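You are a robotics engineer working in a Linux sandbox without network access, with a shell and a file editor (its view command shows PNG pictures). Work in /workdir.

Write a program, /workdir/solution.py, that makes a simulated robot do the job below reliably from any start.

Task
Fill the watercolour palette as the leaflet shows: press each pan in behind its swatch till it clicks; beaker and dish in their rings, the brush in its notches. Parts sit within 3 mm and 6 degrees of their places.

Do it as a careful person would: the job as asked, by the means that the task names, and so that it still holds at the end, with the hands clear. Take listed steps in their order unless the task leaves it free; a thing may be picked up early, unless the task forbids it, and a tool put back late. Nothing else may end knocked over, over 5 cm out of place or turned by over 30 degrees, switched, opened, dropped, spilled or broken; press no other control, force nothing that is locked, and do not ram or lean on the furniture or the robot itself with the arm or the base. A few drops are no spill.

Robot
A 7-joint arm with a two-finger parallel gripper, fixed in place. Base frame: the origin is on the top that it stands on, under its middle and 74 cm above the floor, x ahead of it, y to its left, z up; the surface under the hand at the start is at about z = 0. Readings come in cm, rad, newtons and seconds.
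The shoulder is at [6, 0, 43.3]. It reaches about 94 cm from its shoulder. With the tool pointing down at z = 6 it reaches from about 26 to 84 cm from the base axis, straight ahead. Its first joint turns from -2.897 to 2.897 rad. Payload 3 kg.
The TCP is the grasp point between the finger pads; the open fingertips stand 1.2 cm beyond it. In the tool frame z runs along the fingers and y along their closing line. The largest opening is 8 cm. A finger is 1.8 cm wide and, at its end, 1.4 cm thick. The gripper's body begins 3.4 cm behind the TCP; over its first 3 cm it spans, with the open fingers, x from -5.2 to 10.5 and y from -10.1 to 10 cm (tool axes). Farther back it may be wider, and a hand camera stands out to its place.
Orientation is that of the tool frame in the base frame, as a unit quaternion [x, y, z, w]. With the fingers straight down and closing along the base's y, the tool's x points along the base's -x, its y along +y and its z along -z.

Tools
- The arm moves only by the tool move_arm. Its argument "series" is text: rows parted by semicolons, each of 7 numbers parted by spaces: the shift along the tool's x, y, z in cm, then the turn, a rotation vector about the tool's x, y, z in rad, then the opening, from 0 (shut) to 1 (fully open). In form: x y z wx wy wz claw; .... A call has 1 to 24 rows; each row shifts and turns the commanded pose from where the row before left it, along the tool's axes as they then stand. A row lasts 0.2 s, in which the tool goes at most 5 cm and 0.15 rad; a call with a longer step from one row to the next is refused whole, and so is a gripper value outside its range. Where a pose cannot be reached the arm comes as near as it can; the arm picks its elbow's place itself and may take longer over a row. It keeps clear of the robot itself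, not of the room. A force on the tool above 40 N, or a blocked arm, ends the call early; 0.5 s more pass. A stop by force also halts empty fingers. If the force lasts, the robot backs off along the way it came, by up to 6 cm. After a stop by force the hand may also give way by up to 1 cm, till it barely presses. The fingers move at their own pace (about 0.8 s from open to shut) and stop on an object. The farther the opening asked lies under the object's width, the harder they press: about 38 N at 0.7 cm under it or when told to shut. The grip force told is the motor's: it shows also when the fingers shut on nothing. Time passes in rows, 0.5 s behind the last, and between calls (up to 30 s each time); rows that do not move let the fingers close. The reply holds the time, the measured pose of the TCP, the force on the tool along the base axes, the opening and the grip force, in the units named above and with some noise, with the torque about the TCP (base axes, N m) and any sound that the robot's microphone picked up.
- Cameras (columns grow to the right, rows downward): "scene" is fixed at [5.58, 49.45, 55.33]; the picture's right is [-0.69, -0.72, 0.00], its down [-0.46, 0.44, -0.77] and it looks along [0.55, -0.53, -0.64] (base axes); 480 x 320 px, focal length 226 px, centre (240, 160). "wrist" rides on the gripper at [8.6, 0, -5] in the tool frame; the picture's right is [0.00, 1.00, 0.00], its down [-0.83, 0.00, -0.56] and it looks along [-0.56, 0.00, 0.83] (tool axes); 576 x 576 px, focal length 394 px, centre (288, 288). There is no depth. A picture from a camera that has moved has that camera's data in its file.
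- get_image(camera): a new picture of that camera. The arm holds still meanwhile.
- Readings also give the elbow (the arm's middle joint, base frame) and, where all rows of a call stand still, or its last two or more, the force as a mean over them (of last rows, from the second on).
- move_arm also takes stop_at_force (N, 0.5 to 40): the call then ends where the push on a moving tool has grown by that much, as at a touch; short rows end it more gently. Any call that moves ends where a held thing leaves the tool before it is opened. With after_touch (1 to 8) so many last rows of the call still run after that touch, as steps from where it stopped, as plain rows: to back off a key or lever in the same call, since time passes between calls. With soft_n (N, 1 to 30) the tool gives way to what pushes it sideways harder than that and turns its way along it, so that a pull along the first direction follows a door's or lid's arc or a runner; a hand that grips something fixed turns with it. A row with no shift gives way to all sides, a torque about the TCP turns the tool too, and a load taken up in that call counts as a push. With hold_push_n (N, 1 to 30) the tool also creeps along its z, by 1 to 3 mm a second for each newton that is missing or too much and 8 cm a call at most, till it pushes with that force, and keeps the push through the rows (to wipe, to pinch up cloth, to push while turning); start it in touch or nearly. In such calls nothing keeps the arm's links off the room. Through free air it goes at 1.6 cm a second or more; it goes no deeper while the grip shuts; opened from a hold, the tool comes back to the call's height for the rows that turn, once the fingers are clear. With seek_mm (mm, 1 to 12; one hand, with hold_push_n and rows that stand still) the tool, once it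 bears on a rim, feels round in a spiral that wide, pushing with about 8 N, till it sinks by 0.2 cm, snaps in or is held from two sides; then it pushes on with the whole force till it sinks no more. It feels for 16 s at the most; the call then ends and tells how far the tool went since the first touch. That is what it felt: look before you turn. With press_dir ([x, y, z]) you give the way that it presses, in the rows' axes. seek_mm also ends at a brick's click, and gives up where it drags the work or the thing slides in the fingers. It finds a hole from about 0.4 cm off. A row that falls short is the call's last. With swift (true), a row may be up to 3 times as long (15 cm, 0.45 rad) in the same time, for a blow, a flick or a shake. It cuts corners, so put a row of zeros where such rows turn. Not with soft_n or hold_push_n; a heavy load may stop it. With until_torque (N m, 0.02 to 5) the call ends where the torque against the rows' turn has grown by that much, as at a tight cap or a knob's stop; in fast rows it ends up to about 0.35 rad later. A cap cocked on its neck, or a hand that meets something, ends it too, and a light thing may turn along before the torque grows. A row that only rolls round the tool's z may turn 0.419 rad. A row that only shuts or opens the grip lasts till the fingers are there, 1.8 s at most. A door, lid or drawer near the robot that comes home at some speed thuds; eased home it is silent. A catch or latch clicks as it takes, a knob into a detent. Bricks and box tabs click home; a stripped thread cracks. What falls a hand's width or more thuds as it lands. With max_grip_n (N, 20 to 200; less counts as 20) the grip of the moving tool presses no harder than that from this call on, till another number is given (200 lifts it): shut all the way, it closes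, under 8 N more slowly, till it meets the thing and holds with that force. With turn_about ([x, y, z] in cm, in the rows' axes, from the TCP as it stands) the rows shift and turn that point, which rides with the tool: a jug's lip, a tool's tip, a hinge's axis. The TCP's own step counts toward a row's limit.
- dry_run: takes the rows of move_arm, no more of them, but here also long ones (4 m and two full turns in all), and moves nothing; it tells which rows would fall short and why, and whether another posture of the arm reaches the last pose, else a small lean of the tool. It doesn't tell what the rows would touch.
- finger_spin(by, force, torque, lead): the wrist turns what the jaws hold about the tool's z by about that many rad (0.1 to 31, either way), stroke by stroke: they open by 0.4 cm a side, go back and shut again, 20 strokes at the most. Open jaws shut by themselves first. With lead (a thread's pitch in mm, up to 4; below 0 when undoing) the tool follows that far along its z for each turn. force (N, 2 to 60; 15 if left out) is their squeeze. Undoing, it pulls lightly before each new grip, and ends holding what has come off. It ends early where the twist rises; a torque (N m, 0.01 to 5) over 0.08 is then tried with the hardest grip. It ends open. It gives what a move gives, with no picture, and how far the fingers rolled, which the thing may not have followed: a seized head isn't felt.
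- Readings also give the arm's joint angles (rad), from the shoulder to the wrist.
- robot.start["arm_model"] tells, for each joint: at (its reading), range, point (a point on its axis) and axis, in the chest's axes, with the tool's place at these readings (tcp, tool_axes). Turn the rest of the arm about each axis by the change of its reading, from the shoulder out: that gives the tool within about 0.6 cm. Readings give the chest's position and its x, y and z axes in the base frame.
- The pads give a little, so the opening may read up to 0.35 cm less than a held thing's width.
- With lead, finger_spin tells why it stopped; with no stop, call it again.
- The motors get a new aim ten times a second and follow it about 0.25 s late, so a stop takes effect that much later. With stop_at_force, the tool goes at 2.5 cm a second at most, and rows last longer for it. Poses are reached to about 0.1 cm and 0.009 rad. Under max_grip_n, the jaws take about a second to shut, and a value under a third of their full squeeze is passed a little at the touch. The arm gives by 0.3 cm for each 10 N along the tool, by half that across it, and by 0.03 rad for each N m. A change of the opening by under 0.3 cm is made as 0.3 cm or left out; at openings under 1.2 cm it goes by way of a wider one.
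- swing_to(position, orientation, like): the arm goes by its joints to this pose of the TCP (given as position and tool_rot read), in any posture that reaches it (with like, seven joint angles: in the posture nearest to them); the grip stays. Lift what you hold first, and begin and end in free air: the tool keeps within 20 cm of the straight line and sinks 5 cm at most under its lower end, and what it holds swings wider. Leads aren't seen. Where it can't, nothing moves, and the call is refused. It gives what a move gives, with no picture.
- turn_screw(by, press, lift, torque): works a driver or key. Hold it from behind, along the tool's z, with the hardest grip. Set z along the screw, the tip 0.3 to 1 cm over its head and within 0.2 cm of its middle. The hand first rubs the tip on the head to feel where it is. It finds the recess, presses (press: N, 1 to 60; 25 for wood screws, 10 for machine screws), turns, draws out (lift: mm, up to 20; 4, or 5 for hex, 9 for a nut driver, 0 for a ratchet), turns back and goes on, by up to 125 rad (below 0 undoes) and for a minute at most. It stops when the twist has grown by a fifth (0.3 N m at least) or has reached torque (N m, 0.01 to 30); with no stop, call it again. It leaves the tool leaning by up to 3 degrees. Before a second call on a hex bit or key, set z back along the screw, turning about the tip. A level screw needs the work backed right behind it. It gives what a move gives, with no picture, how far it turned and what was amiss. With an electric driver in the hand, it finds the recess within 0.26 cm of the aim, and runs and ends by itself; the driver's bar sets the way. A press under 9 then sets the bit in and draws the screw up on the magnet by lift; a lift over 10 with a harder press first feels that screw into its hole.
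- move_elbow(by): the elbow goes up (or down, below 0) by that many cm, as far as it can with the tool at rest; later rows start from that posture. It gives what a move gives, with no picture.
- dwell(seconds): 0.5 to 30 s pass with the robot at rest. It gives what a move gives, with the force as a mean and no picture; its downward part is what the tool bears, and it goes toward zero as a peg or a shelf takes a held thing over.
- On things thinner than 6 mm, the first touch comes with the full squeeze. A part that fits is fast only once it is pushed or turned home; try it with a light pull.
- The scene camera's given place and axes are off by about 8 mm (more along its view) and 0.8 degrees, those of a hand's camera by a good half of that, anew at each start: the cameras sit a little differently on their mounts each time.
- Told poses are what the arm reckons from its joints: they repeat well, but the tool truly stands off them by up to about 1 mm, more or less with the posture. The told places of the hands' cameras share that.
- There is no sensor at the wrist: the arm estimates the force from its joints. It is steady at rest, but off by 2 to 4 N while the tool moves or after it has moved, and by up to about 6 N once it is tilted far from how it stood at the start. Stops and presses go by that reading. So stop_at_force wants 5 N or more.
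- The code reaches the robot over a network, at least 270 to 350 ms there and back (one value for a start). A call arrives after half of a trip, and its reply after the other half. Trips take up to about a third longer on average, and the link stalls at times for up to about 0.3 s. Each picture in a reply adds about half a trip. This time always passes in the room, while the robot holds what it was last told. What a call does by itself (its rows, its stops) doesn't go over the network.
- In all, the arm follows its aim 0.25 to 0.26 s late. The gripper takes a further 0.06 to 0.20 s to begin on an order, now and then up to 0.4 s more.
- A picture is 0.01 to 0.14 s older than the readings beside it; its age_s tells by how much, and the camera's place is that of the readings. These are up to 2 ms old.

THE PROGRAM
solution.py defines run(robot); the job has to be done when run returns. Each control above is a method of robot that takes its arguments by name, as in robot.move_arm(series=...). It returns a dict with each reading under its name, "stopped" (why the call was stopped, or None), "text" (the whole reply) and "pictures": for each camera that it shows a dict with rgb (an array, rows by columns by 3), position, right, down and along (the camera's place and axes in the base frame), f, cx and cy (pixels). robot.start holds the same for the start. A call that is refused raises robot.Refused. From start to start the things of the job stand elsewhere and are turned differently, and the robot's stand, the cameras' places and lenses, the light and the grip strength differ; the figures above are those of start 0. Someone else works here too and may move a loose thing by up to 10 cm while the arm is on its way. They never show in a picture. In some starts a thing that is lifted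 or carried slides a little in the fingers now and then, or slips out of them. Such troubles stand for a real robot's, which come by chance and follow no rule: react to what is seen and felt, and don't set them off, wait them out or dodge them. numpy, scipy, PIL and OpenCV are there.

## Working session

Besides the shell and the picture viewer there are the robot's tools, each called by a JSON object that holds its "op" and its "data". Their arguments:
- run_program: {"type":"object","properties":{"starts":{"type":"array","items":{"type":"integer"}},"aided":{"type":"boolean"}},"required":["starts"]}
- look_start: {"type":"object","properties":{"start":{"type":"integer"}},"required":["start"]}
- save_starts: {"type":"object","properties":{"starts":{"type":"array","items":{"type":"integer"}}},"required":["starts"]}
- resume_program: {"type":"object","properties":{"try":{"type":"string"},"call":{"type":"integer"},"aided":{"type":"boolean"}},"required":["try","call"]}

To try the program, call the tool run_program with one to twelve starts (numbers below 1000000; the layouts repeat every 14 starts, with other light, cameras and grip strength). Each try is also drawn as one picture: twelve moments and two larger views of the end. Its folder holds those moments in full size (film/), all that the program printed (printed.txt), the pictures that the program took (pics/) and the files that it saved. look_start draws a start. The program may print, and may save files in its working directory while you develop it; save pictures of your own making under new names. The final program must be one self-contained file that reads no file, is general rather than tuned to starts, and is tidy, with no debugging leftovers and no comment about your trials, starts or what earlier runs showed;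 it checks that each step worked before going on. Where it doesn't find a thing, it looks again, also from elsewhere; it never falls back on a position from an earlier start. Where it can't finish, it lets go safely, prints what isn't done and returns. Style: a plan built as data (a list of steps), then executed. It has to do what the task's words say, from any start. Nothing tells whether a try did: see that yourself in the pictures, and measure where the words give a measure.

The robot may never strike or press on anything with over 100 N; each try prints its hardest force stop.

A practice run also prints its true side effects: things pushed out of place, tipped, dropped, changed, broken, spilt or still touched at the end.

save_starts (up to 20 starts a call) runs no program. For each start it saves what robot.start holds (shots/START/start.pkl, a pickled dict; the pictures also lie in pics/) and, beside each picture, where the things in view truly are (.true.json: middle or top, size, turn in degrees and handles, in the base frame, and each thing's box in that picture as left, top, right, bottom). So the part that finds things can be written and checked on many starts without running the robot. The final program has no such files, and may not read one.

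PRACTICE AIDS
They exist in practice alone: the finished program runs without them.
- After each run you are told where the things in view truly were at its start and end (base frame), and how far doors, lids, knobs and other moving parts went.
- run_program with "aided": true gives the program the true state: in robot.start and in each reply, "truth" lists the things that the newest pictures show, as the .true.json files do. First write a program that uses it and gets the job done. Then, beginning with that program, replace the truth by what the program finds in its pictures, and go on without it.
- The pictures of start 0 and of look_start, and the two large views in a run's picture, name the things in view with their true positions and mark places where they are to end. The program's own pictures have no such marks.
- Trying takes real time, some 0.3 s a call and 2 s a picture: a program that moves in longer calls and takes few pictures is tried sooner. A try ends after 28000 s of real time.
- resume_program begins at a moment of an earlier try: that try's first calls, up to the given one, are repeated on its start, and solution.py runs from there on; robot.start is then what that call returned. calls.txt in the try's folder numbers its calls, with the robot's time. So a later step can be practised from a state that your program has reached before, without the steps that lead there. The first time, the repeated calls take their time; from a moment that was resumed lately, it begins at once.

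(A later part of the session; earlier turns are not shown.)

```bash
cd /workdir && cat src/10_head.py src/20_geom.py src/25_kit.py src/30_view.py
```

```text
"""Fill the watercolour palette: twelve pans, the beaker, the dish and the brush.

The wrist camera finds the board, is calibrated on its swatches and then finds the loose
things.  Each step of PLAN fetches one thing, measures how it sits in the fingers, sets it
into its place and checks the result.  Lengths are in cm, angles in rad.
"""
import itertools
from dataclasses import dataclass, field, replace
from functools import partial

import cv2
import numpy as np
from scipy.optimize import least_squares, linear_sum_assignment
from scipy.spatial.transform import Rotation

# ---------------------------------------------------------------------------------------
# The kit.  Board frame: origin in the middle of its top, x toward the rings, y to the back.
# ---------------------------------------------------------------------------------------

PAINTS = {
    "yellow": (232, 180, 55), "orange": (230, 90, 20), "red": (197, 20, 8),
    "pink": (225, 120, 145), "purple": (115, 70, 148), "blue": (42, 78, 157),
    "teal": (32, 140, 130), "green": (55, 132, 25), "brown": (124, 62, 30),
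    "black": (56, 45, 41), "grey": (162, 154, 148), "white": (226, 216, 203),
}
WOOD = (163, 124, 85)
BOARD_TOP = 1.8
PITCH = 2.9
COLUMNS = -3.95 + PITCH * (np.arange(6) - 2.5)
BAYS = np.array([(x, y, 0.0) for y in (5.5, -1.5) for x in COLUMNS])
SWATCHES = BAYS - (0.0, 3.26, 0.0)
SWATCH_HALF = (1.09, 0.76)


# ---------------------------------------------------------------------------------------
# Geometry.  Poses are 4 x 4 matrices; most helpers also take stacks of them.
# ---------------------------------------------------------------------------------------

FINGERS_DOWN = np.diag([-1.0, 1.0, -1.0, 1.0])


def wrap(angle, period=2 * np.pi):
    return (angle + period / 2) % period - period / 2


def pose(x=0.0, y=0.0, z=0.0, yaw=0.0, pitch=0.0, roll=0.0):
    """A shift and a turn; a positive pitch lifts the x axis."""
    x, y, z, yaw, pitch, roll = np.broadcast_arrays(x, y, z, yaw, pitch, roll)
    cy, sy, cp, sp, cr, sr = (f(a) for a in (yaw, -pitch, roll) for f in (np.cos, np.sin))
    zero = np.zeros(x.shape)
    cells = [cy * cp, cy * sp * sr - sy * cr, cy * sp * cr + sy * sr, x,
             sy * cp, sy * sp * sr + cy * cr, sy * sp * cr - cy * sr, y,
             -sp, cp * sr, cp * cr, z,
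             zero, zero, zero, zero + 1]
    return np.stack(cells, -1).reshape(x.shape + (4, 4))


def numbers(T):
    """The six arguments of pose() that give T."""
    return np.stack([T[..., 0, 3], T[..., 1, 3], T[..., 2, 3],
                     np.arctan2(T[..., 1, 0], T[..., 0, 0]),
                     np.arcsin(np.clip(T[..., 2, 0], -1, 1)),
                     np.arctan2(T[..., 2, 1], T[..., 2, 2])], -1)


def frame(axes, origin):
    T = np.eye(4)
    T[:3, :3], T[:3, 3] = Rotation.from_matrix(axes).as_matrix(), origin
    return T


def apply(T, points):
    """Points (n, 3) under a pose or a stack of poses."""
    return np.asarray(points, float) @ np.swapaxes(T[..., :3, :3], -1, -2) + T[..., None, :3, 3]


def inv(T):
    return np.linalg.inv(T)


def unit(vectors):
    return vectors / (np.linalg.norm(vectors, axis=-1, keepdims=True) + 1e-12)


def grid(*axes):
    return np.array(list(itertools.product(*axes)), float)


def steps(half, step):
    """Values from -half to half, zero among them."""
    n = int(round(half / step))
    return np.arange(-n, n + 1) * step


def circle(radius, z, n=36):
    a = np.linspace(0, 2 * np.pi, n, endpoint=False)
    return np.c_[radius * np.cos(a), radius * np.sin(a), np.full(n, z)]


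def rectangle(half_x, half_y, z, along_x, along_y):
    """Points on the four sides of a level rectangle, at the given places along them."""
    return np.array([(x, s * half_y, z) for s in (-1, 1) for x in along_x]
                    + [(s * half_x, y, z) for s in (-1, 1) for y in along_y])


def box(x, y, z):
    """A box between the given limits, as the matrix that maps the cube -1..1 onto it."""
    limits = np.array([x, y, z], float)
    return pose(*limits.mean(1)) @ np.diag([*np.ptp(limits, axis=1) / 2, 1.0])


def drum(radius, z):
    """Four boxes that together make an upright octagon."""
    side = radius * np.tan(np.pi / 8)
    return pose(yaw=np.arange(4) * np.pi / 4) @ box((-radius, radius), (-side, side), z)


def gaps(a, b):
    """How far apart boxes are at least, pair by pair; below zero where they overlap."""
    edges = np.swapaxes(np.concatenate([a[:, :3, :3], b[:, :3, :3]], 2), 1, 2)
    crosses = np.cross(edges[:, :3, None], edges[:, None, 3:]).reshape(-1, 9, 3)
    axes = np.concatenate([edges, crosses + 1e-9], 1)
    axes /= np.linalg.norm(axes, axis=2, keepdims=True)
    apart = np.abs(axes @ (a - b)[:, :3, 3:])[..., 0]
    return (apart - np.abs(axes @ np.swapaxes(edges, 1, 2)).sum(2)).max(1)


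def clearance(bodies, obstacles, enough=3.0):
    """For each body (n, boxes, 4, 4) its least gap to the obstacles."""
    parts = bodies.reshape(-1, 4, 4)
    reach = np.abs(parts[:, None, :3, :3]).sum(-1) + np.abs(obstacles[:, :3, :3]).sum(-1)
    near = np.abs(parts[:, None, :3, 3] - obstacles[:, :3, 3]) < reach + enough
    i, j = np.nonzero(near.all(-1))
    least = np.full(len(bodies), enough)
    np.minimum.at(least, i // bodies.shape[1], gaps(parts[i], obstacles[j]))
    return least


def behind(eye, points, boxes):
    """Whether the line from the eye to each point passes through one of the boxes."""
    start, end = (apply(inv(boxes), p) for p in ([eye], points))
    low, high = ((side - start) / (end - start + 1e-9) for side in (-1, 1))
    enter, leave = np.minimum(low, high).max(-1), np.maximum(low, high).min(-1)
    return ((enter < leave) & (enter < 1) & (leave > 0)).any(0)


# ---------------------------------------------------------------------------------------
# The things, each in a frame about its middle
# ---------------------------------------------------------------------------------------

def wireframe(section, profile, creases, spacing):
    """Points on the edges of a body with the cross-section section(r, z) at each r and z of a profile.

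    A point comes with the direction of its edge and the normals of the two faces that meet there.
    A crease shows wherever one of them is turned to the eye, any other edge only in the outline.
    """
    rings = np.array([section(r, z) for r, z in profile])
    ahead = np.roll(rings, -1, 1)
    normals = unit(np.cross((ahead - rings)[:-1] + (ahead - rings)[1:], np.diff(rings + ahead, axis=0)))
    lines = [(rings[k, i], ahead[k, i], normals[k - 1, i], normals[k, i], True)
             for k in creases for i in range(rings.shape[1])]
    lines += [(rings[k, i], rings[k + 1, i], normals[k, i - 1], normals[k, i], False)
              for k, i in np.ndindex(normals.shape[:2]) if normals[k, i - 1] @ normals[k, i] < 0.999]
    points = [(a + share * (b - a), unit(b - a), *faces)
              for a, b, *faces in lines
              for share in np.linspace(0, 1, 2 * int(np.linalg.norm(b - a) / spacing) + 3)[1::2]]
    return [np.array(column) for column in zip(*points)]


def vessel_wires(section, radius, foot, half_height, wall, spacing):
    h = half_height
    return wireframe(section, ((0, -h), (foot, -h), (radius, h), (radius - wall, h), (0, h)), (1, 2, 3), spacing)


def pan_section(r, z):
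    x, y, cut = r, r + 0.55, max(0.01, r - 0.88)
    half = np.array([(x, cut - y, z), (x, y - cut, z), (x - cut, y, z), (cut - x, y, z)])
    return np.vstack([half, half * (-1, -1, 1)])


def brush_section(r, x):
    return circle(r, x, 12)[:, (2, 0, 1)]


@dataclass(eq=False)
class Shape:
    half: tuple
    turns: np.ndarray  # those that leave it the same
    heights: tuple  # of the fingertips over its foot, in a grasp
    wires: list
    patch: np.ndarray  # points over which its own colour shows
    faces: tuple  # that it can lie on, of those that are alike only one
    round: bool = False
    floors: tuple = (0,)  # the heights at which it may lie with nothing else near

    @property
    def solid(self):
        x, y, z = self.half
        return drum(x, (-z, z)) if self.round else box((-x, x), (-y, y), (-z, z))[None]


REST_FLOOR = 1.3
ANY_TURN = pose(yaw=np.radians(np.arange(0, 360, 15)))
BRUSH_PROFILE = ((0, -9.2), (0.25, -9.15), (0.53, -8), (0.66, -6.3), (0.66, 3.85), (0.66, 5.95), (0.66, 6.9),
                 (0.44, 8.0), (0.06, 9.1))
PAN = Shape((1.05, 1.6, 0.7), pose(yaw=[0, np.pi]), (0.68, 0.27),
            vessel_wires(pan_section, 1.05, 1.0, 0.68, 0.16, 0.45), grid((-0.4, 0.4), (-0.9, 0, 0.9), [0]), (0, 1, 3, 5))
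BEAKER = Shape((2.25, 2.25, 2.6), ANY_TURN, (2.6, 0.6),
               vessel_wires(circle, 2.24, 2.21, 2.6, 0.3, 0.7), circle(1.3, 0, 8), (0, 1, 5), round=True)
DISH = Shape((2.75, 2.75, 1.0), ANY_TURN, (0.72, 0.3),
             vessel_wires(circle, 2.77, 2.7, 1.0, 0.33, 0.7), circle(1.5, 0, 8), (0, 1, 5), round=True)
BRUSH = Shape((9.1, 0.6, 0.6), pose(yaw=[0]), (-0.2, 0.2),
              wireframe(brush_section, BRUSH_PROFILE, (1, 4, 5), 0.8), grid(range(-8, 4), [0], [0]), (0,),
              floors=(REST_FLOOR, 0))
# Where the brush differs from what is next to it: a channel, points that are high in it, and low ones.
BRUSH_MARKS = [("red", *(grid(np.arange(-7.5, 3.5, 1.5), (-y, y), [z]) for y, z in ((0.3, 0.3), (1.2, 0)))),
               ("red", *(grid(x, (-0.2, 0, 0.2), [0.3]) for x in ((-8.4, 3.1), (-10, 4.6)))),
               ("white", *(grid((6.6, 7.2, 7.8), (-y, y), [0]) for y in (1.2, 0.15))),
               ("white", *(grid([x], steps(0.3, 0.15), [0.5]) for x in (5.2, 6.7)))]

# How a thing can lie: upright, on one of its sides or ends, or upside down.
FACES = pose(pitch=np.pi * np.array([0, 0.5, -0.5, 0, 0, 1]), roll=np.pi * np.array([0, 0, 0, 0.5, -0.5, 0]))
QUARTER_TURNS = np.array([0, 1, 1, 1, 1, 2])

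BOARD_SOLID = np.array(
    [box((-14.5, 14.5), (-10, 10), (-BOARD_TOP, 0))]
    + [box((-12.7, 4.8), (y - 2.05, y + 2.05), (0, 0.4)) for y in (5.5, -1.5)]
    + [box((x - 0.5, x + 0.5), (-9.7, -5.9), (0, 1.8)) for x in (-5, 3)]
    + [*pose(9.8, 5.8) @ drum(2.82, (0, 1.15)), *pose(9.8, -1.8) @ drum(3.27, (0, 0.47))])
PROPPED_FLOORS = (0.9, BOARD_TOP, 2.6, 3.3)
REST_SOLID = np.array([box((-6.1, 4.9), (-2, 2), (-1.9, -1.2))]
                      + [box((x - 0.5, x + 0.5), (-1.8, 1.8), (-1.9, 0.4)) for x in (-4.6, 3.4)])
# The leaflet's frame: origin in the middle of its lower edge, y up the sheet.
LEAFLET_SIZE = (42.0, 29.7)
LEAFLET_LEAN = 1.103
LEAFLET_SOLID = np.array([box((-21, 21), (0, 29.7), (-8, 0)),
                          pose(roll=-LEAFLET_LEAN) @ box((-21, 21), (11, 19.5), (0, 20))])


@dataclass(eq=False)
class Thing:
    """A part of the kit: its place in the board frame, and where it was last seen."""
    name: str
    shape: Shape
    colour: tuple
    place: np.ndarray
    pose: np.ndarray = None
    done: bool = False


def resting(T):
    """The frame of a thing turned so that z points up, and the number of the face it lies on."""
    face = np.argmax((T @ inv(FACES))[:, 2, 2])
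    return T @ inv(FACES[face]), face


def alike(shape, a, b, tolerance):
    """Whether two poses of a shape are much the same."""
    return np.abs(a @ shape.turns - b).max((1, 2)).min() < tolerance


class Trouble(Exception):
    """Something did not go as meant."""


class Impasse(Trouble):
    """Trying the same again would be of no use."""


# ---------------------------------------------------------------------------------------
# Pictures
# ---------------------------------------------------------------------------------------

def finger_blocks(opening):
    """Corner points of the tip and the shank of both fingers, in the tool frame."""
    w = opening / 2
    tip = grid((-0.8, 0.8), (w + 0.15, w + 1.46), (-0.7, 1.15))
    shank = np.vstack([grid((-1.0, 1.0), (w + 0.5, w + 1.6), (-0.5,)),
                       grid((-1.1, 1.1), (w + 1.3, w + 3.0), (-2.3, -3.6))])
    return [block * (1, side, 1) for block in (tip, shank) for side in (-1, 1)]


def sample(image, pixels):
    """The image's values at the pixels, and zero outside it."""
    flat = np.clip(pixels, -9, 9999).astype(np.float32).reshape(-1, 2)
    padded = np.pad(flat, ((0, 1024 - len(flat) % 1024), (0, 0))).reshape(-1, 1024, 2)
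    values = cv2.remap(image, padded, None, cv2.INTER_LINEAR).reshape((-1,) + image.shape[2:])
    return values[:len(flat)].reshape(pixels.shape[:-1] + image.shape[2:])


def told_camera(picture):
    return frame(np.transpose([picture[k] for k in ("right", "down", "along")]), picture["position"])


@dataclass
class Rig:
    """The wrist camera's told pose in the tool frame, and the corrections to its told poses."""
    in_tool: np.ndarray
    shift: np.ndarray = field(default_factory=pose)  # in the base frame, to agree with the arm's readings
    mount: np.ndarray = field(default_factory=pose)  # in its own frame, to agree with its pictures

    def register(self, tools, cameras):
        """Tell the shift from the place on the tool, by readings at several turns of the hand."""
        causes = np.concatenate([tools[:, :3, :3], np.broadcast_to(-np.eye(3, 2), (len(tools), 3, 2))], 2)
        fit = np.linalg.lstsq(causes.reshape(-1, 5), (cameras - tools)[:, :3, 3].ravel(), rcond=None)[0]
        self.in_tool, self.shift = frame((inv(tools) @ cameras).mean(0)[:3, :3], fit[:3]), pose(*fit[3:])


class View:
    """A wrist picture, with the camera's pose and what the fingers and other screens hide."""

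    def __init__(self, picture, rig, opening, screens):
        self.rgb = picture["rgb"].astype(np.float32)
        self.f, self.centre = picture["f"], np.array([picture["cx"], picture["cy"]]) - 0.5
        self.told, self.opening, self.screens = told_camera(picture), opening, screens
        self.channels = {}
        self.correct(rig)

    def correct(self, rig):
        """Take up a new estimate of how the camera sits."""
        self.camera, self.tool = (rig.shift @ self.told @ T for T in (rig.mount, inv(rig.in_tool)))
        rows, columns = self.rgb.shape[:2]
        pixels = grid(range(2, rows, 4), range(2, columns, 4))[:, ::-1]
        far = apply(self.camera, 100 * np.c_[(pixels - self.centre) / self.f, np.ones(len(pixels))])
        hidden = cv2.resize(np.uint8(behind(self.eye, far, self.screens)).reshape(rows // 4, -1), (columns, rows))
        for block in finger_blocks(self.opening):
            corners = self.project(apply(self.tool, block)).round().astype(np.int32)
            cv2.fillConvexPoly(hidden, cv2.convexHull(corners), 1)
        self.clear = np.float32(1 - cv2.dilate(hidden, np.ones((7, 7), np.uint8)))

    @property
    def eye(self):
        return self.camera[:3, 3]

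    def project(self, points, camera=None):
        camera = self.camera if camera is None else camera
        local = (points - camera[:3, 3]) @ camera[:3, :3]
        return local[..., :2] / np.maximum(local[..., 2:], 0.01) * self.f + self.centre

    def pixel_size(self, point):
        return np.linalg.norm(point - self.eye) / self.f

    def read(self, image, points):
        return sample(image, self.project(points))

    def sees(self, points):
        return self.read(self.clear, points) > 0.99

    def channel(self, name):
        """A picture in which one kind of surface is bright, whatever the light."""
        if name not in self.channels:
            r, g, b = np.moveaxis(np.log(cv2.GaussianBlur(self.rgb, (0, 0), 0.6) + 25), -1, 0)
            self.channels[name] = {"white": np.minimum(np.minimum(r, g), b), "blue": b - r,
                                   "red": r - g, "cool": (g + b) / 2 - r}[name]
        return self.channels[name]

    def edges(self, blur):
        """Edge strength, evened out between light and shade, as a vector at twice the edge's angle."""
        if blur not in self.channels:
            if blur:
                self.channels[blur] = cv2.GaussianBlur(self.edges(0), (0, 0), blur)
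            else:
                colours = np.log(cv2.GaussianBlur(self.rgb, (0, 0), 0.7) + 15) @ np.float32(2 * np.eye(3) - 1 / 3)
                gx, gy = (cv2.Sobel(colours, -1, order, 1 - order) / 8 for order in (1, 0))
                field = np.dstack([(gy * gy - gx * gx).mean(-1), -2 * (gx * gy).mean(-1)])
                slope = np.linalg.norm(field, axis=2, keepdims=True) ** 0.5 + 1e-6
                self.channels[0] = field / slope / (cv2.dilate(slope, np.ones((5, 5), np.uint8))[..., None] + 0.04)
        return self.channels[blur]

    def overlay(self, wires, poses, slack):
        """For each pose, how many points of a wireframe lie on edges, give or take slack, and how many show."""
        points, directions, left, right, crease = wires
        local = np.float32(inv(self.camera) @ poses)
        eyes = -(local[:, None, :3, 3] @ local[:, :3, :3])[:, 0]
        left, right = (eyes @ normals.T > (points * normals).sum(1) for normals in (left, right))
        k, i = np.nonzero((left ^ right) | left & crease)
        at = (np.float32(points) @ np.swapaxes(local[:, :3, :3], 1, 2) + local[:, None, :3, 3])[k, i]
        along = (np.float32(directions) @ np.swapaxes(local[:, :3, :3], 1, 2))[k, i]
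        dx, dy = (along[:, :2] * at[:, 2:] - at[:, :2] * along[:, 2:]).T
        uv = at[:, :2] / np.maximum(at[:, 2:], 0.01) * self.f + self.centre
        blur = slack * self.f / np.median(np.linalg.norm(eyes, axis=1))
        a, b = sample(self.edges(slack and 2 ** round(np.log2(blur))), uv).T
        shown = sample(self.clear, uv)
        on_edge = shown * (a * (dx * dx - dy * dy) + 2 * b * dx * dy) / (dx * dx + dy * dy + 1e-9)
        kind = 2 * k + (np.abs(directions[i, 0]) > 0.7)
        return np.array([np.bincount(kind, w, 2 * len(poses)).reshape(-1, 2) for w in (on_edge, shown)])


def level_grid(centre, half, step, z):
    """A square of points (rows, columns, 3) at height z."""
    x, y = np.meshgrid(centre[0] + steps(half, step), centre[1] + steps(half, step))
    return np.stack([x, y, np.full(x.shape, z)], -1)


def peaks(image, spacing, least, most):
    """Rows and columns of the highest local maxima."""
    top = cv2.dilate(image, np.ones((spacing, spacing), np.uint8))
    rows, columns = np.nonzero((image == top) & (image > least))
    order = np.argsort(-image[rows, columns])[:most]
    return rows[order], columns[order]


def climb(score, start, step, rounds=4):
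    """Maximise score(stack of poses) over the pose numbers that have a step, ever more finely."""
    moves = grid(*[(-s, 0, s) if s else (0,) for s in step])
    best = numbers(start)
    for _ in range(rounds):
        for _ in range(4):
            values = score(pose(*(best + moves).T))
            move = moves[np.argmax(values - 1e-9 * np.abs(moves).sum(1))]
            best = best + move
            if not move.any():
                break
        moves = moves / 2
    return pose(*best), values.max()


# ---------------------------------------------------------------------------------------
# The board
# ---------------------------------------------------------------------------------------

def spot_board(view):
    """The pose at which the row of colours matches the picture best, and how well."""
    gaps = np.delete(SWATCHES, (5, 11), 0) + (PITCH / 2, 0, 0)
    points = np.vstack([SWATCHES, gaps])
    wanted = np.log(np.array(list(PAINTS.values()) + [PAINTS["white"]] * len(gaps)) + 25.0)
    colours = np.log(cv2.GaussianBlur(view.rgb, (0, 0), 1.0) + 25)
    stress = np.eye(3) - 0.2

    def score(poses):
        where = apply(poses, points)
        seen = view.sees(where)[..., None]
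        count = seen.sum(1, keepdims=True) + 1e-6
        a, b = ((c - (c * seen).sum(1, keepdims=True) / count) @ stress * seen
                for c in (view.read(colours, where), wanted[None]))
        match = (a * b).sum((1, 2)) / np.sqrt((a * a).sum((1, 2)) * (b * b).sum((1, 2)) + 1e-6)
        return match * (count.ravel() > 0.7 * len(points))

    plane = level_grid(view.eye, 80, 0.3, BOARD_TOP)
    cool = view.read(view.channel("cool"), plane) * view.sees(plane)
    turns = pose(yaw=np.radians(np.arange(0, 360, 3)))
    guesses = [pose(*spot) @ turns @ pose(*-SWATCHES[k]) for k in (5, 6)
               for spot in plane[peaks(cv2.GaussianBlur(cool, (0, 0), 1.5), 7, 0.15, 30)]]
    if not guesses:
        return np.eye(4), 0.0
    guesses = np.concatenate(guesses)
    return climb(score, guesses[np.argmax(score(guesses))], (0.3, 0.3, 0, 0.02, 0, 0), 3)


def swatch_marks(view, board, slack):
    """The middles of the swatches in view: their numbers and their pixels."""
    white = view.channel("white")
    sides = ((-0.7, -0.35, 0, 0.35, 0.7), (-0.4, -0.2, 0, 0.2, 0.4))
    inner, outer = (rectangle(SWATCH_HALF[0] + d, SWATCH_HALF[1] + d, 0, *sides) for d in (-0.12, 0.12))
    inners, outers = (np.vstack([ring + s for s in SWATCHES[:11]]) for ring in (inner, outer))

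    def contrast(poses):
        a, b = apply(poses, outers), apply(poses, inners)
        return ((view.read(white, a) - view.read(white, b)) * view.sees(a) * view.sees(b)).sum(-1)

    middle = apply(board, SWATCHES).mean(0)
    nearer = pose(*np.outer(steps(2 * slack, 0.4), (view.eye - middle) / np.linalg.norm(view.eye - middle)).T)
    shifts = (nearer[:, None] @ board @ pose(*grid(steps(slack, 0.1), steps(slack, 0.1)).T)).reshape(-1, 4, 4)
    board, _ = climb(contrast, shifts[np.argmax(contrast(shifts))], (0.06, 0.06, 0.15, 0.008, 0, 0), 2)
    offsets = steps(0.22, 0.02)
    ribs = np.stack([rectangle(SWATCH_HALF[0] + d, SWATCH_HALF[1] + d, 0, *sides) for d in offsets])
    found, pixels = [], []
    for k, middle in enumerate(SWATCHES[:11]):
        where = apply(board, ribs + middle)
        if not view.sees(where).all():
            continue
        profile = np.exp(view.read(white, where)).reshape(len(offsets), 4, -1).mean(-1)
        slope = np.gradient(profile, axis=0)
        weight = np.maximum(slope - 0.5 * slope.max(0), 0) + 1e-9
        front, back, left, right = offsets @ weight / weight.sum(0)
        rise = (profile.max(0) - profile[0]) / profile.max(0)
        if rise.min() > 0.08 and max(abs(front + back), abs(left + right)) < 0.17:
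            found.append(k)
            pixels.append(view.project(apply(board, [middle + ((right - left) / 2, (back - front) / 2, 0)]))[0])
    return np.array(found, int), np.reshape(pixels, (-1, 2))


def follow_board(view, board, screens):
    """The pose of the board as far as the picture shows it; None if its swatches are not where they were."""
    found, pixels = swatch_marks(view, board, 0.4)
    middles = apply(board, SWATCHES[:11])
    if 4 * len(found) + 2 < np.sum(view.sees(middles) & ~behind(view.eye, middles, screens)):
        return None

    def moved(v):
        return board @ pose(v[0], v[1], yaw=v[2])

    def cost(v):
        return np.r_[(view.project(apply(moved(v), SWATCHES[found])) - pixels).ravel(), v[2] / 0.01]

    return moved(least_squares(cost, np.zeros(3), loss="soft_l1").x) if len(found) >= 2 else board


def calibrate(rig, views):
    """Fit the camera's mount to views of the swatches; return the board's pose and the error left in pixels."""
    def errors(v):
        mount, board = pose(*v[:6]), pose(*v[6:])
        return np.concatenate([view.project(apply(board, SWATCHES[found]), rig.shift @ view.told @ mount) - pixels
                               for view, found, pixels in marks]).ravel()

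    def cost(v):
        return np.r_[errors(v), v[:3] / 1.0, v[3:6] / 0.02, (v[8] - BOARD_TOP) / 0.05]

    rig.mount = np.eye(4)
    for view in views:
        view.correct(rig)
    boards = [spot_board(view)[0] for view in views]
    fit = np.r_[np.zeros(6), numbers(boards[0])[:4]]
    for slack in (0.5, 0.2):
        marks = [(view, *swatch_marks(view, board, slack)) for view, board in zip(views, boards)]
        if sum(len(found) >= 5 for _, found, _ in marks) < 3:
            return boards[0], np.inf
        fit = least_squares(cost, fit, loss="soft_l1", x_scale="jac").x
        rig.mount, boards = pose(*fit[:6]), [pose(*fit[6:])] * len(views)
        for view in views:
            view.correct(rig)
    return boards[0], np.sqrt(np.mean(errors(fit) ** 2))
```

```bash
cd /workdir && cat src/40_fit.py src/50_arm.py
```

```text
# ---------------------------------------------------------------------------------------
# Finding things in pictures
# ---------------------------------------------------------------------------------------

def contrast(views, marks, poses):
    """How clearly, from -1 to 1, the first points of the marks outshine the second in their channels."""
    total, count = 0, 1
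    for view, (channel, *points) in itertools.product(views, marks):
        a, b = (view.project(apply(poses, p)) for p in points)
        seen = sample(view.clear, a) * sample(view.clear, b)
        image = view.channel(channel)
        total += (seen * np.tanh(3 * (sample(image, a) - sample(image, b)))).sum(1)
        count += seen.sum(1)
    return total / count


def match(views, shape, poses, slack=0):
    """How well a shape fits the pictures at each pose, from 0 to about 0.7."""
    on_edges, shown = sum(view.overlay(shape.wires, poses, slack) for view in views)
    edges = 0.6 * on_edges.sum(1) / (shown.sum(1) + 4) + 0.4 * (on_edges / (shown + 2)).min(1)
    return 0.6 * edges + 0.4 * contrast(views, BRUSH_MARKS, poses) if shape is BRUSH else edges


def fit(views, shape, guess, spread, about=None, trust=0.02):
    """The best pose of a shape near a guess, and its match.

    The spread tells how far the guess may be off in each of the numbers of a pose, in the frame
    about; trust is the share of its match that a pose loses by lying that far off.
    """
    about = pose(*guess[:3, 3]) if about is None else about
    spread, step = np.array(spread, float), np.repeat([0.2, 0.2 / max(shape.half)], 3)
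    weights = trust * (spread > 0) / (spread + 1e-9) ** 2

    def score(moves, slack=0):
        return match(views, shape, about @ moves @ inv(about) @ guess, slack) / (1 + numbers(moves) ** 2 @ weights)

    moves = pose(*grid(*map(steps, spread, step)).T)
    starts = moves[np.argsort(-score(moves, 0.08))[:3]]
    move, value = max((climb(score, start, 0.4 * step * (spread > 0), 3) for start in starts), key=lambda r: r[1])
    return about @ move @ inv(about) @ guess, value


def showing(views, shape, T, screens):
    """The views in which most of the upper half of a thing is to be seen."""
    points = apply(T, shape.wires[0])
    points = points[points[:, 2] > T[2, 3]]
    return [view for view in views if np.mean(view.sees(points) & ~behind(view.eye, points, screens)) > 0.6]


def level_spread(shape, T, reach):
    """How far the guess of a pose may be off if the thing is known to lie at that height and tilt."""
    turn = 0 if shape.round and abs(T[2, 2]) > 0.99 else min(0.2, reach / max(shape.half))
    return reach, reach, 0, turn, 0, 0


def tint(colour, ground=WOOD):
    """Hue (two numbers) and brightness of a colour, set against the ground it lies on."""
    logs = [np.log(np.asarray(c, np.float32) + 15) for c in (colour, ground)]
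    hue, ground_hue = (h / (np.linalg.norm(h, axis=-1, keepdims=True) + 0.5) for h in map(np.diff, logs))
    brightness = logs[0].max(-1, keepdims=True) - logs[1].max(-1, keepdims=True)
    return np.concatenate([hue - ground_hue, np.tanh(brightness)], -1)


def tint_seen(view, shape, T):
    """The tint of the top of a thing."""
    top = pose(z=0.85 * np.abs(T[2, :3]) @ shape.half) @ T
    patch, ground = apply(top, shape.patch), circle(4.5, 0) + T[:3, 3] * (1, 1, 0)
    return tint(*(np.median(view.read(view.rgb, points)[view.sees(points) | ~view.sees(points).any()], 0)
                  for points in (patch, ground)))


def top_colour(thing, face):
    return PAINTS["white"] if thing.shape is PAN and face else thing.colour


def spot(view, things, face, floor, allowed, most):
    """The likeliest poses in a picture of things of one shape that lie on a face."""
    shape = things[0].shape
    height = np.abs(FACES[face, 2, :3]) @ shape.half
    plane = level_grid(view.eye, 60, 0.25, floor + 1.85 * height)
    rgb = view.read(view.rgb, plane)
    tints = tint(cv2.GaussianBlur(rgb, (0, 0), 1), cv2.medianBlur(np.uint8(rgb), 45))
    wanted = tint([top_colour(thing, face) for thing in things])
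    along = tints @ unit(wanted).T
    likely = (along > 0.25 * np.linalg.norm(wanted, axis=1)) & (along > 0.6 * np.linalg.norm(tints, axis=2)[..., None])
    likely = np.float32(likely.any(2) & view.sees(plane))
    cells = plane[cv2.dilate(likely, np.ones((3, 3), np.uint8)) > 0] - (0, 0, 0.85 * height)
    cells = cells[allowed(view.eye, cells)]
    step = level_spread(shape, FACES[face], 0.4)[3] or 2 * np.pi
    turns = pose(yaw=np.arange(0, np.pi if shape is PAN and QUARTER_TURNS[face] != 1 else 2 * np.pi, step)) @ FACES[face]
    patches = cells[:, None, None, :2] + apply(turns, shape.patch)[..., :2]
    covered = sample(likely, (patches - plane[0, 0, :2]) / 0.25).mean(-1)
    count = min(np.sum(covered > 0.5), 2 * 10 ** 7 // len(shape.wires[0]))
    i, j = np.unravel_index(np.argsort(-covered, None)[:count], covered.shape)
    poses, found = pose(*cells[i].T) @ turns[j], []
    if count:
        parts = np.array_split(poses, count // 4000 + 1)
        values = covered[i, j] ** 0.5 * np.concatenate([match([view], shape, part, 0.1) for part in parts])
        while len(found) < most and values.max() > 0.1:
            found.append(poses[np.argmax(values)])
            values[np.linalg.norm((poses - found[-1])[:, :3, 3], axis=1) < 1.5] = 0
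    return found


@dataclass(eq=False)
class Sighting:
    pose: np.ndarray
    score: float
    tint: np.ndarray

    def doubt(self, thing):
        """How little this looks like the thing; below zero it may well be it."""
        return np.linalg.norm(self.tint - tint(top_colour(thing, resting(self.pose)[1]))) - 4 * self.score + 0.9


def fits_in(shape, T, boxes):
    """Whether a thing can lie at a pose without being well inside one of the boxes."""
    return clearance((T @ shape.solid)[None], boxes)[0] > -0.4


def appraise(views, shape, guess, screens, reach=0.4):
    """What the views make of a guess, the near ones above all; None if they don't show its place."""
    views = showing(views, shape, guess, screens)
    if not views:
        return None
    T, _ = fit(views, shape, guess, level_spread(shape, guess, reach))
    fits = [fit([view], shape, T, level_spread(shape, T, 0.2)) for view in views]
    score = np.average([value for _, value in fits], weights=[view.pixel_size(T[:3, 3]) ** -2 for view in views])
    return Sighting(T, score, np.median([tint_seen(view, shape, own) for view, (own, _) in zip(views, fits)], 0))


def sightings(views, things, lies, allowed, screens):
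    """All that looks like one of some things of one shape, in one of the ways to lie (face and floor)."""
    shape = things[0].shape
    guesses = [fit([view], shape, T, level_spread(shape, T, 0.4))
               for view in views for face, floor in lies
               for T in spot(view, things, face, floor, allowed, 2 * len(things) + 1)
               if showing([view], shape, T, screens)]
    distinct, found = [], []
    for T, score in sorted(guesses, key=lambda guess: -guess[1]):
        if score > 0.25 and not any(alike(shape, T, other, 0.4) for other in distinct):
            distinct.append(T)
    appraised = filter(None, (appraise(views, shape, T, screens) for T in distinct))
    for sighting in sorted(appraised, key=lambda s: min(map(s.doubt, things))):
        if fits_in(shape, sighting.pose, np.concatenate([screens] + [s.pose @ shape.solid for s in found])):
            found.append(sighting)
    return found


def tumbled(views, thing, point, screens, props):
    """The pose of a thing that has come to lie anyhow near a point, from close views of several sides.

    Unless it lies flat on the table or on its rest, it has to touch one of the props.
    """
    shape = thing.shape
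    lean = min(0.4, 0.8 / max(shape.half))

    def nearby(_, cells):
        return np.linalg.norm((cells - point)[:, :2], axis=1) < 1.2 * max(shape.half)

    def propped(T):
        return clearance((T @ shape.solid)[None], props)[0] < 0.4

    def evidence(T):
        """Edges that a pose explains count for it, those that it only claims against it."""
        on_edges, shown = sum(view.overlay(shape.wires, T[None], 0) for view in views).sum((1, 2))
        sighting = appraise(views, shape, T, screens, 0)
        return (on_edges / shown - 0.2) * shown ** 0.5 / shape.wires[0].size ** 0.5 - 0.1 * sighting.doubt(thing)

    poses = []
    for face, floor in itertools.product(shape.faces, shape.floors + PROPPED_FLOORS):
        guesses = [T for view in views for T in spot(view, [thing], face, floor, nearby, 2)]
        guesses = [T for T in guesses if floor in shape.floors or propped(pose(z=-0.6) @ T)]
        if guesses:
            T = max(guesses, key=lambda T: match(views, shape, T[None], 0.1)[0])
            spread = level_spread(shape, T, 0.4)
            flat, flat_score = fit(views, shape, T, spread)
            T, _ = fit(views, shape, flat, (0.4, 0.4, 0.4, spread[3] / 2, 0, 0))
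            T, score = fit(views, shape, T, (0.2, 0.2, 0.2, spread[3] / 2, lean, lean))
            poses.append(T if propped(T) and (score > 1.12 * flat_score or floor not in shape.floors) else flat)
    poses = [T for T in poses if fits_in(shape, T, screens) and showing(views, shape, T, screens)]
    return max(poses, key=evidence, default=None)


def spot_leaflet(views, board):
    """The pose behind the board at which the border of a white sheet fits the pictures best."""
    width, height = LEAFLET_SIZE
    border = [("white", *(rectangle(width / 2 + d, height / 2 + d, 0, steps(20, 2), steps(13, 2)) + (0, height / 2, 0)
                          for d in (-0.4, 0.4)))]

    def sheet(moves):
        return board @ pose(0, 17, -BOARD_TOP) @ moves @ pose(roll=LEAFLET_LEAN)

    def score(moves):
        return contrast(views, border, sheet(moves))

    moves = pose(*grid([0], steps(7, 0.5), [0], steps(0.3, 0.025)).T)
    moves = moves[np.argsort(-score(moves))[:12], None] @ pose(steps(14, 0.5))
    moves = moves.reshape(-1, 4, 4)
    move, value = climb(score, moves[np.argmax(score(moves))], (0.3, 0.3, 0, 0.012, 0, 0), 3)
    return sheet(move), value


# ---------------------------------------------------------------------------------------
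# The arm
# ---------------------------------------------------------------------------------------

FINGERTIP = 1.22
FULL_OPENING = 8.0
SHOULDER = np.array([6.0, 0.0, 0.0])
FINGER_SOLID = np.array([box((-0.9, 0.9), (0, 1.46), (-0.7, FINGERTIP)),
                         box((-1.05, 1.05), (0.3, 2.3), (-1.6, -0.5)), box((-1.1, 1.1), (0.9, 3.0), (-3.6, -1.6))])
PALM_SOLID = np.array([box((-2.2, 2.2), (-8.5, 8.5), (-6, -3.4)), box((-2.4, 2.4), (-10.1, 10.1), (-11, -4.0)),
                       box((-3.2, 3.2), (-7, 7), (-11, -5.5)), box((-5.2, 0), (-2, 2), (-11, -4.4)),
                       box((0, 10.6), (-2.6, 2.6), (-12, -6.0)), *drum(5.0, (-29, -11))])
STAND_SOLID = np.array([box((-19.5, 14.7), (-13.3, 21.4), (7, 10)), *drum(11, (0, 7)),
                        box((-9.5, 13.5), (-9, 9), (10, 24)), *pose(*SHOULDER) @ drum(7.5, (24, 50)),
                        box((-19.5, -12.5), (14, 21), (10, 90))])


def hand_solid(opening):
    """The boxes of the hand in the tool frame, for one opening or for several."""
    finger = pose(y=np.asarray(opening)[..., None] / 2) @ FINGER_SOLID
    palm = np.broadcast_to(PALM_SOLID, np.shape(opening) + PALM_SOLID.shape)
    return np.concatenate([palm, finger, pose(yaw=np.pi) @ finger], -3)


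def polar(tool):
    """Radius, bearing and height of the TCP about the shoulder, and the hand's turn, pitch and roll from there."""
    T = pose(*-SHOULDER) @ tool @ FINGERS_DOWN
    x, y, z = np.moveaxis(T[..., :3, 3], -1, 0)
    bearing = np.arctan2(y, x)
    turn = wrap(np.arctan2(-T[..., 0, 1], T[..., 1, 1]) - bearing - np.pi / 4) + np.pi / 4
    pitch, roll = np.arctan2(T[..., 2, 0], T[..., 2, 2]), np.arcsin(np.clip(T[..., 2, 1], -1, 1))
    return np.stack([np.hypot(x, y), bearing, z, turn, pitch, roll], -1)


def from_polar(radius, bearing, z, turn=0.0, pitch=0.0, roll=0.0):
    return pose(*SHOULDER, bearing) @ pose(radius, 0, z, turn, 0, roll) @ pose(pitch=pitch) @ FINGERS_DOWN


class Chain:
    """The arm's kinematics, from the model that the robot tells."""

    def __init__(self, start):
        model = start["arm_model"]
        chest = frame(np.transpose(start["chest axes"]), start["chest position"])
        self.zero = np.array(model["at"])
        self.low, self.high = np.transpose(model["range"]) + [[0.04], [-0.04]]
        self.points, self.axes = apply(chest, model["point"]), model["axis"] @ chest[:3, :3].T
        self.axes /= np.linalg.norm(self.axes, axis=1, keepdims=True)
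        self.tool = chest @ frame(np.transpose(model["tool_axes"]), model["tcp"])
        self.limbs = np.array([self.limb(3, 4, 3, 7.5), self.limb(5, 6, 5, 5.5)])

    def limb(self, first, last, across, radius):
        """A box round the link between two joints."""
        along = self.points[last] - self.points[first]
        length = np.linalg.norm(along)
        axes = np.c_[along / length, self.axes[across], np.cross(along / length, self.axes[across])]
        return frame(axes, self.points[first]) @ box((-radius, length + 5), (-radius - 1, radius + 1), (-radius, radius))

    def links(self, joints):
        """How each link has moved since the start (n, 7, 4, 4)."""
        turns = Rotation.from_rotvec(((joints - self.zero)[..., None] * self.axes).reshape(-1, 3))
        moved = np.tile(np.eye(4), (len(joints), 7, 1, 1))
        moved[..., :3, :3] = turns.as_matrix().reshape(-1, 7, 3, 3)
        moved[..., :3, 3] = self.points - (moved[..., :3, :3] @ self.points[..., None])[..., 0]
        for j in range(1, 7):
            moved[:, j] = moved[:, j - 1] @ moved[:, j]
        return moved

    def solid(self, joints, hand):
        """The boxes of forearm and wrist, and those given in the tool frame, in each posture."""
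        links = self.links(joints)
        return np.concatenate([links[:, (3, 5)] @ self.limbs, links[:, 6:] @ self.tool @ hand], 1)

    def solve(self, tools):
        """Joint angles for tool poses, with the elbow up, and whether each is reached."""
        _, bearing, _, turn, _, _ = polar(tools).T
        joints = np.tile([0, 0.3, 0, 2.3, 0, 0.6, 0], (len(tools), 1))
        joints[:, 0], joints[:, 6] = bearing, -turn
        elbow_up = np.diag([0, 0, 1e-3, 0, 0, 0, 0])
        for _ in range(30):
            links = self.links(joints)
            now = links[:, 6] @ self.tool
            axes = (links[..., :3, :3] @ self.axes[..., None])[..., 0]
            points = (links[..., :3, :3] @ self.points[..., None])[..., 0] + links[..., :3, 3]
            twist = Rotation.from_matrix(tools[:, :3, :3] @ np.swapaxes(now[:, :3, :3], 1, 2)).as_rotvec()
            error = np.c_[(tools - now)[:, :3, 3] / 30, twist]
            effects = np.concatenate([np.cross(axes, now[:, None, :3, 3] - points) / 30, axes], 2)
            for _ in range(2):
                normal = effects @ np.swapaxes(effects, 1, 2) + elbow_up + 3e-4 * np.eye(7)
                step = np.linalg.solve(normal, effects @ error[..., None] - (joints @ elbow_up)[..., None])[..., 0]
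                effects[(joints <= self.low) & (step < 0) | (joints >= self.high) & (step > 0)] = 0
            step *= np.minimum(1, 0.35 / (np.abs(step).max(1, keepdims=True) + 1e-9))
            joints = np.clip(joints + step, self.low, self.high)
        return joints, (np.linalg.norm(error, axis=1) < 0.003) & (np.abs(joints[:, 2]) < 0.6)


class Arm:
    """The robot's controls, in terms of tool poses."""

    def __init__(self, robot):
        self.robot, self.chain = robot, Chain(robot.start)
        self.clicks = 0
        self.note(robot.start)
        self.aim, self.opening = self.tool, min(self.width, FULL_OPENING)

    def note(self, reading):
        self.tool = frame(Rotation.from_quat(reading["tool_rot"]).as_matrix(), reading["position"])
        self.joints = np.array(reading["joint angles"])
        self.width, self.push = reading["grip_width"], reading["wrist_force"][2]
        self.stopped = reading["stopped"]
        self.clicks += reading["text"].count("snap") - reading["text"].count("pop")
        if self.stopped:
            self.aim = self.tool

    def rows(self, goal, pace):
        """The rows of a straight move from the commanded pose."""
        change = inv(self.aim) @ goal
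        shift, turn = change[:3, 3], Rotation.from_matrix(change[:3, :3]).as_rotvec()
        n = int(max(np.linalg.norm(shift) / pace, np.linalg.norm(turn) / 0.1)) + 1
        shifts = Rotation.from_rotvec(np.outer(np.arange(n), -turn / n)).apply(shift / n)
        return [" ".join(f"{v:.4f}" for v in (*s, *turn / n, self.opening / FULL_OPENING)) for s in shifts]

    def slide(self, goal, opening=None, pace=2.0, **options):
        """Go straight to a pose, at pace cm a row, and tell whether the arm got through."""
        if opening is not None:
            self.opening = min(opening, FULL_OPENING)
        rows, self.aim = self.rows(goal, pace), goal
        for i in range(0, len(rows), 24):
            self.note(self.robot.move_arm(series=";".join(rows[i:i + 24]), **options))
            if self.stopped:
                return False
        return True

    def grip(self, opening):
        self.slide(self.aim, opening)

    def reaches(self, goal):
        """Whether the straight way to a pose is in reach and clear of the robot itself."""
        return "fall short" not in self.robot.dry_run(series=";".join(self.rows(goal, 2.0)[:24]))["text"]

    def swing(self, goal, joints):
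        try:
            reading = self.robot.swing_to(position=goal[:3, 3].tolist(), like=joints.tolist(),
                                          orientation=Rotation.from_matrix(goal[:3, :3]).as_quat().tolist())
        except self.robot.Refused as refusal:
            raise Trouble(f"the arm refused a move ({refusal})")
        self.aim = goal
        self.note(reading)
        return not self.stopped
```

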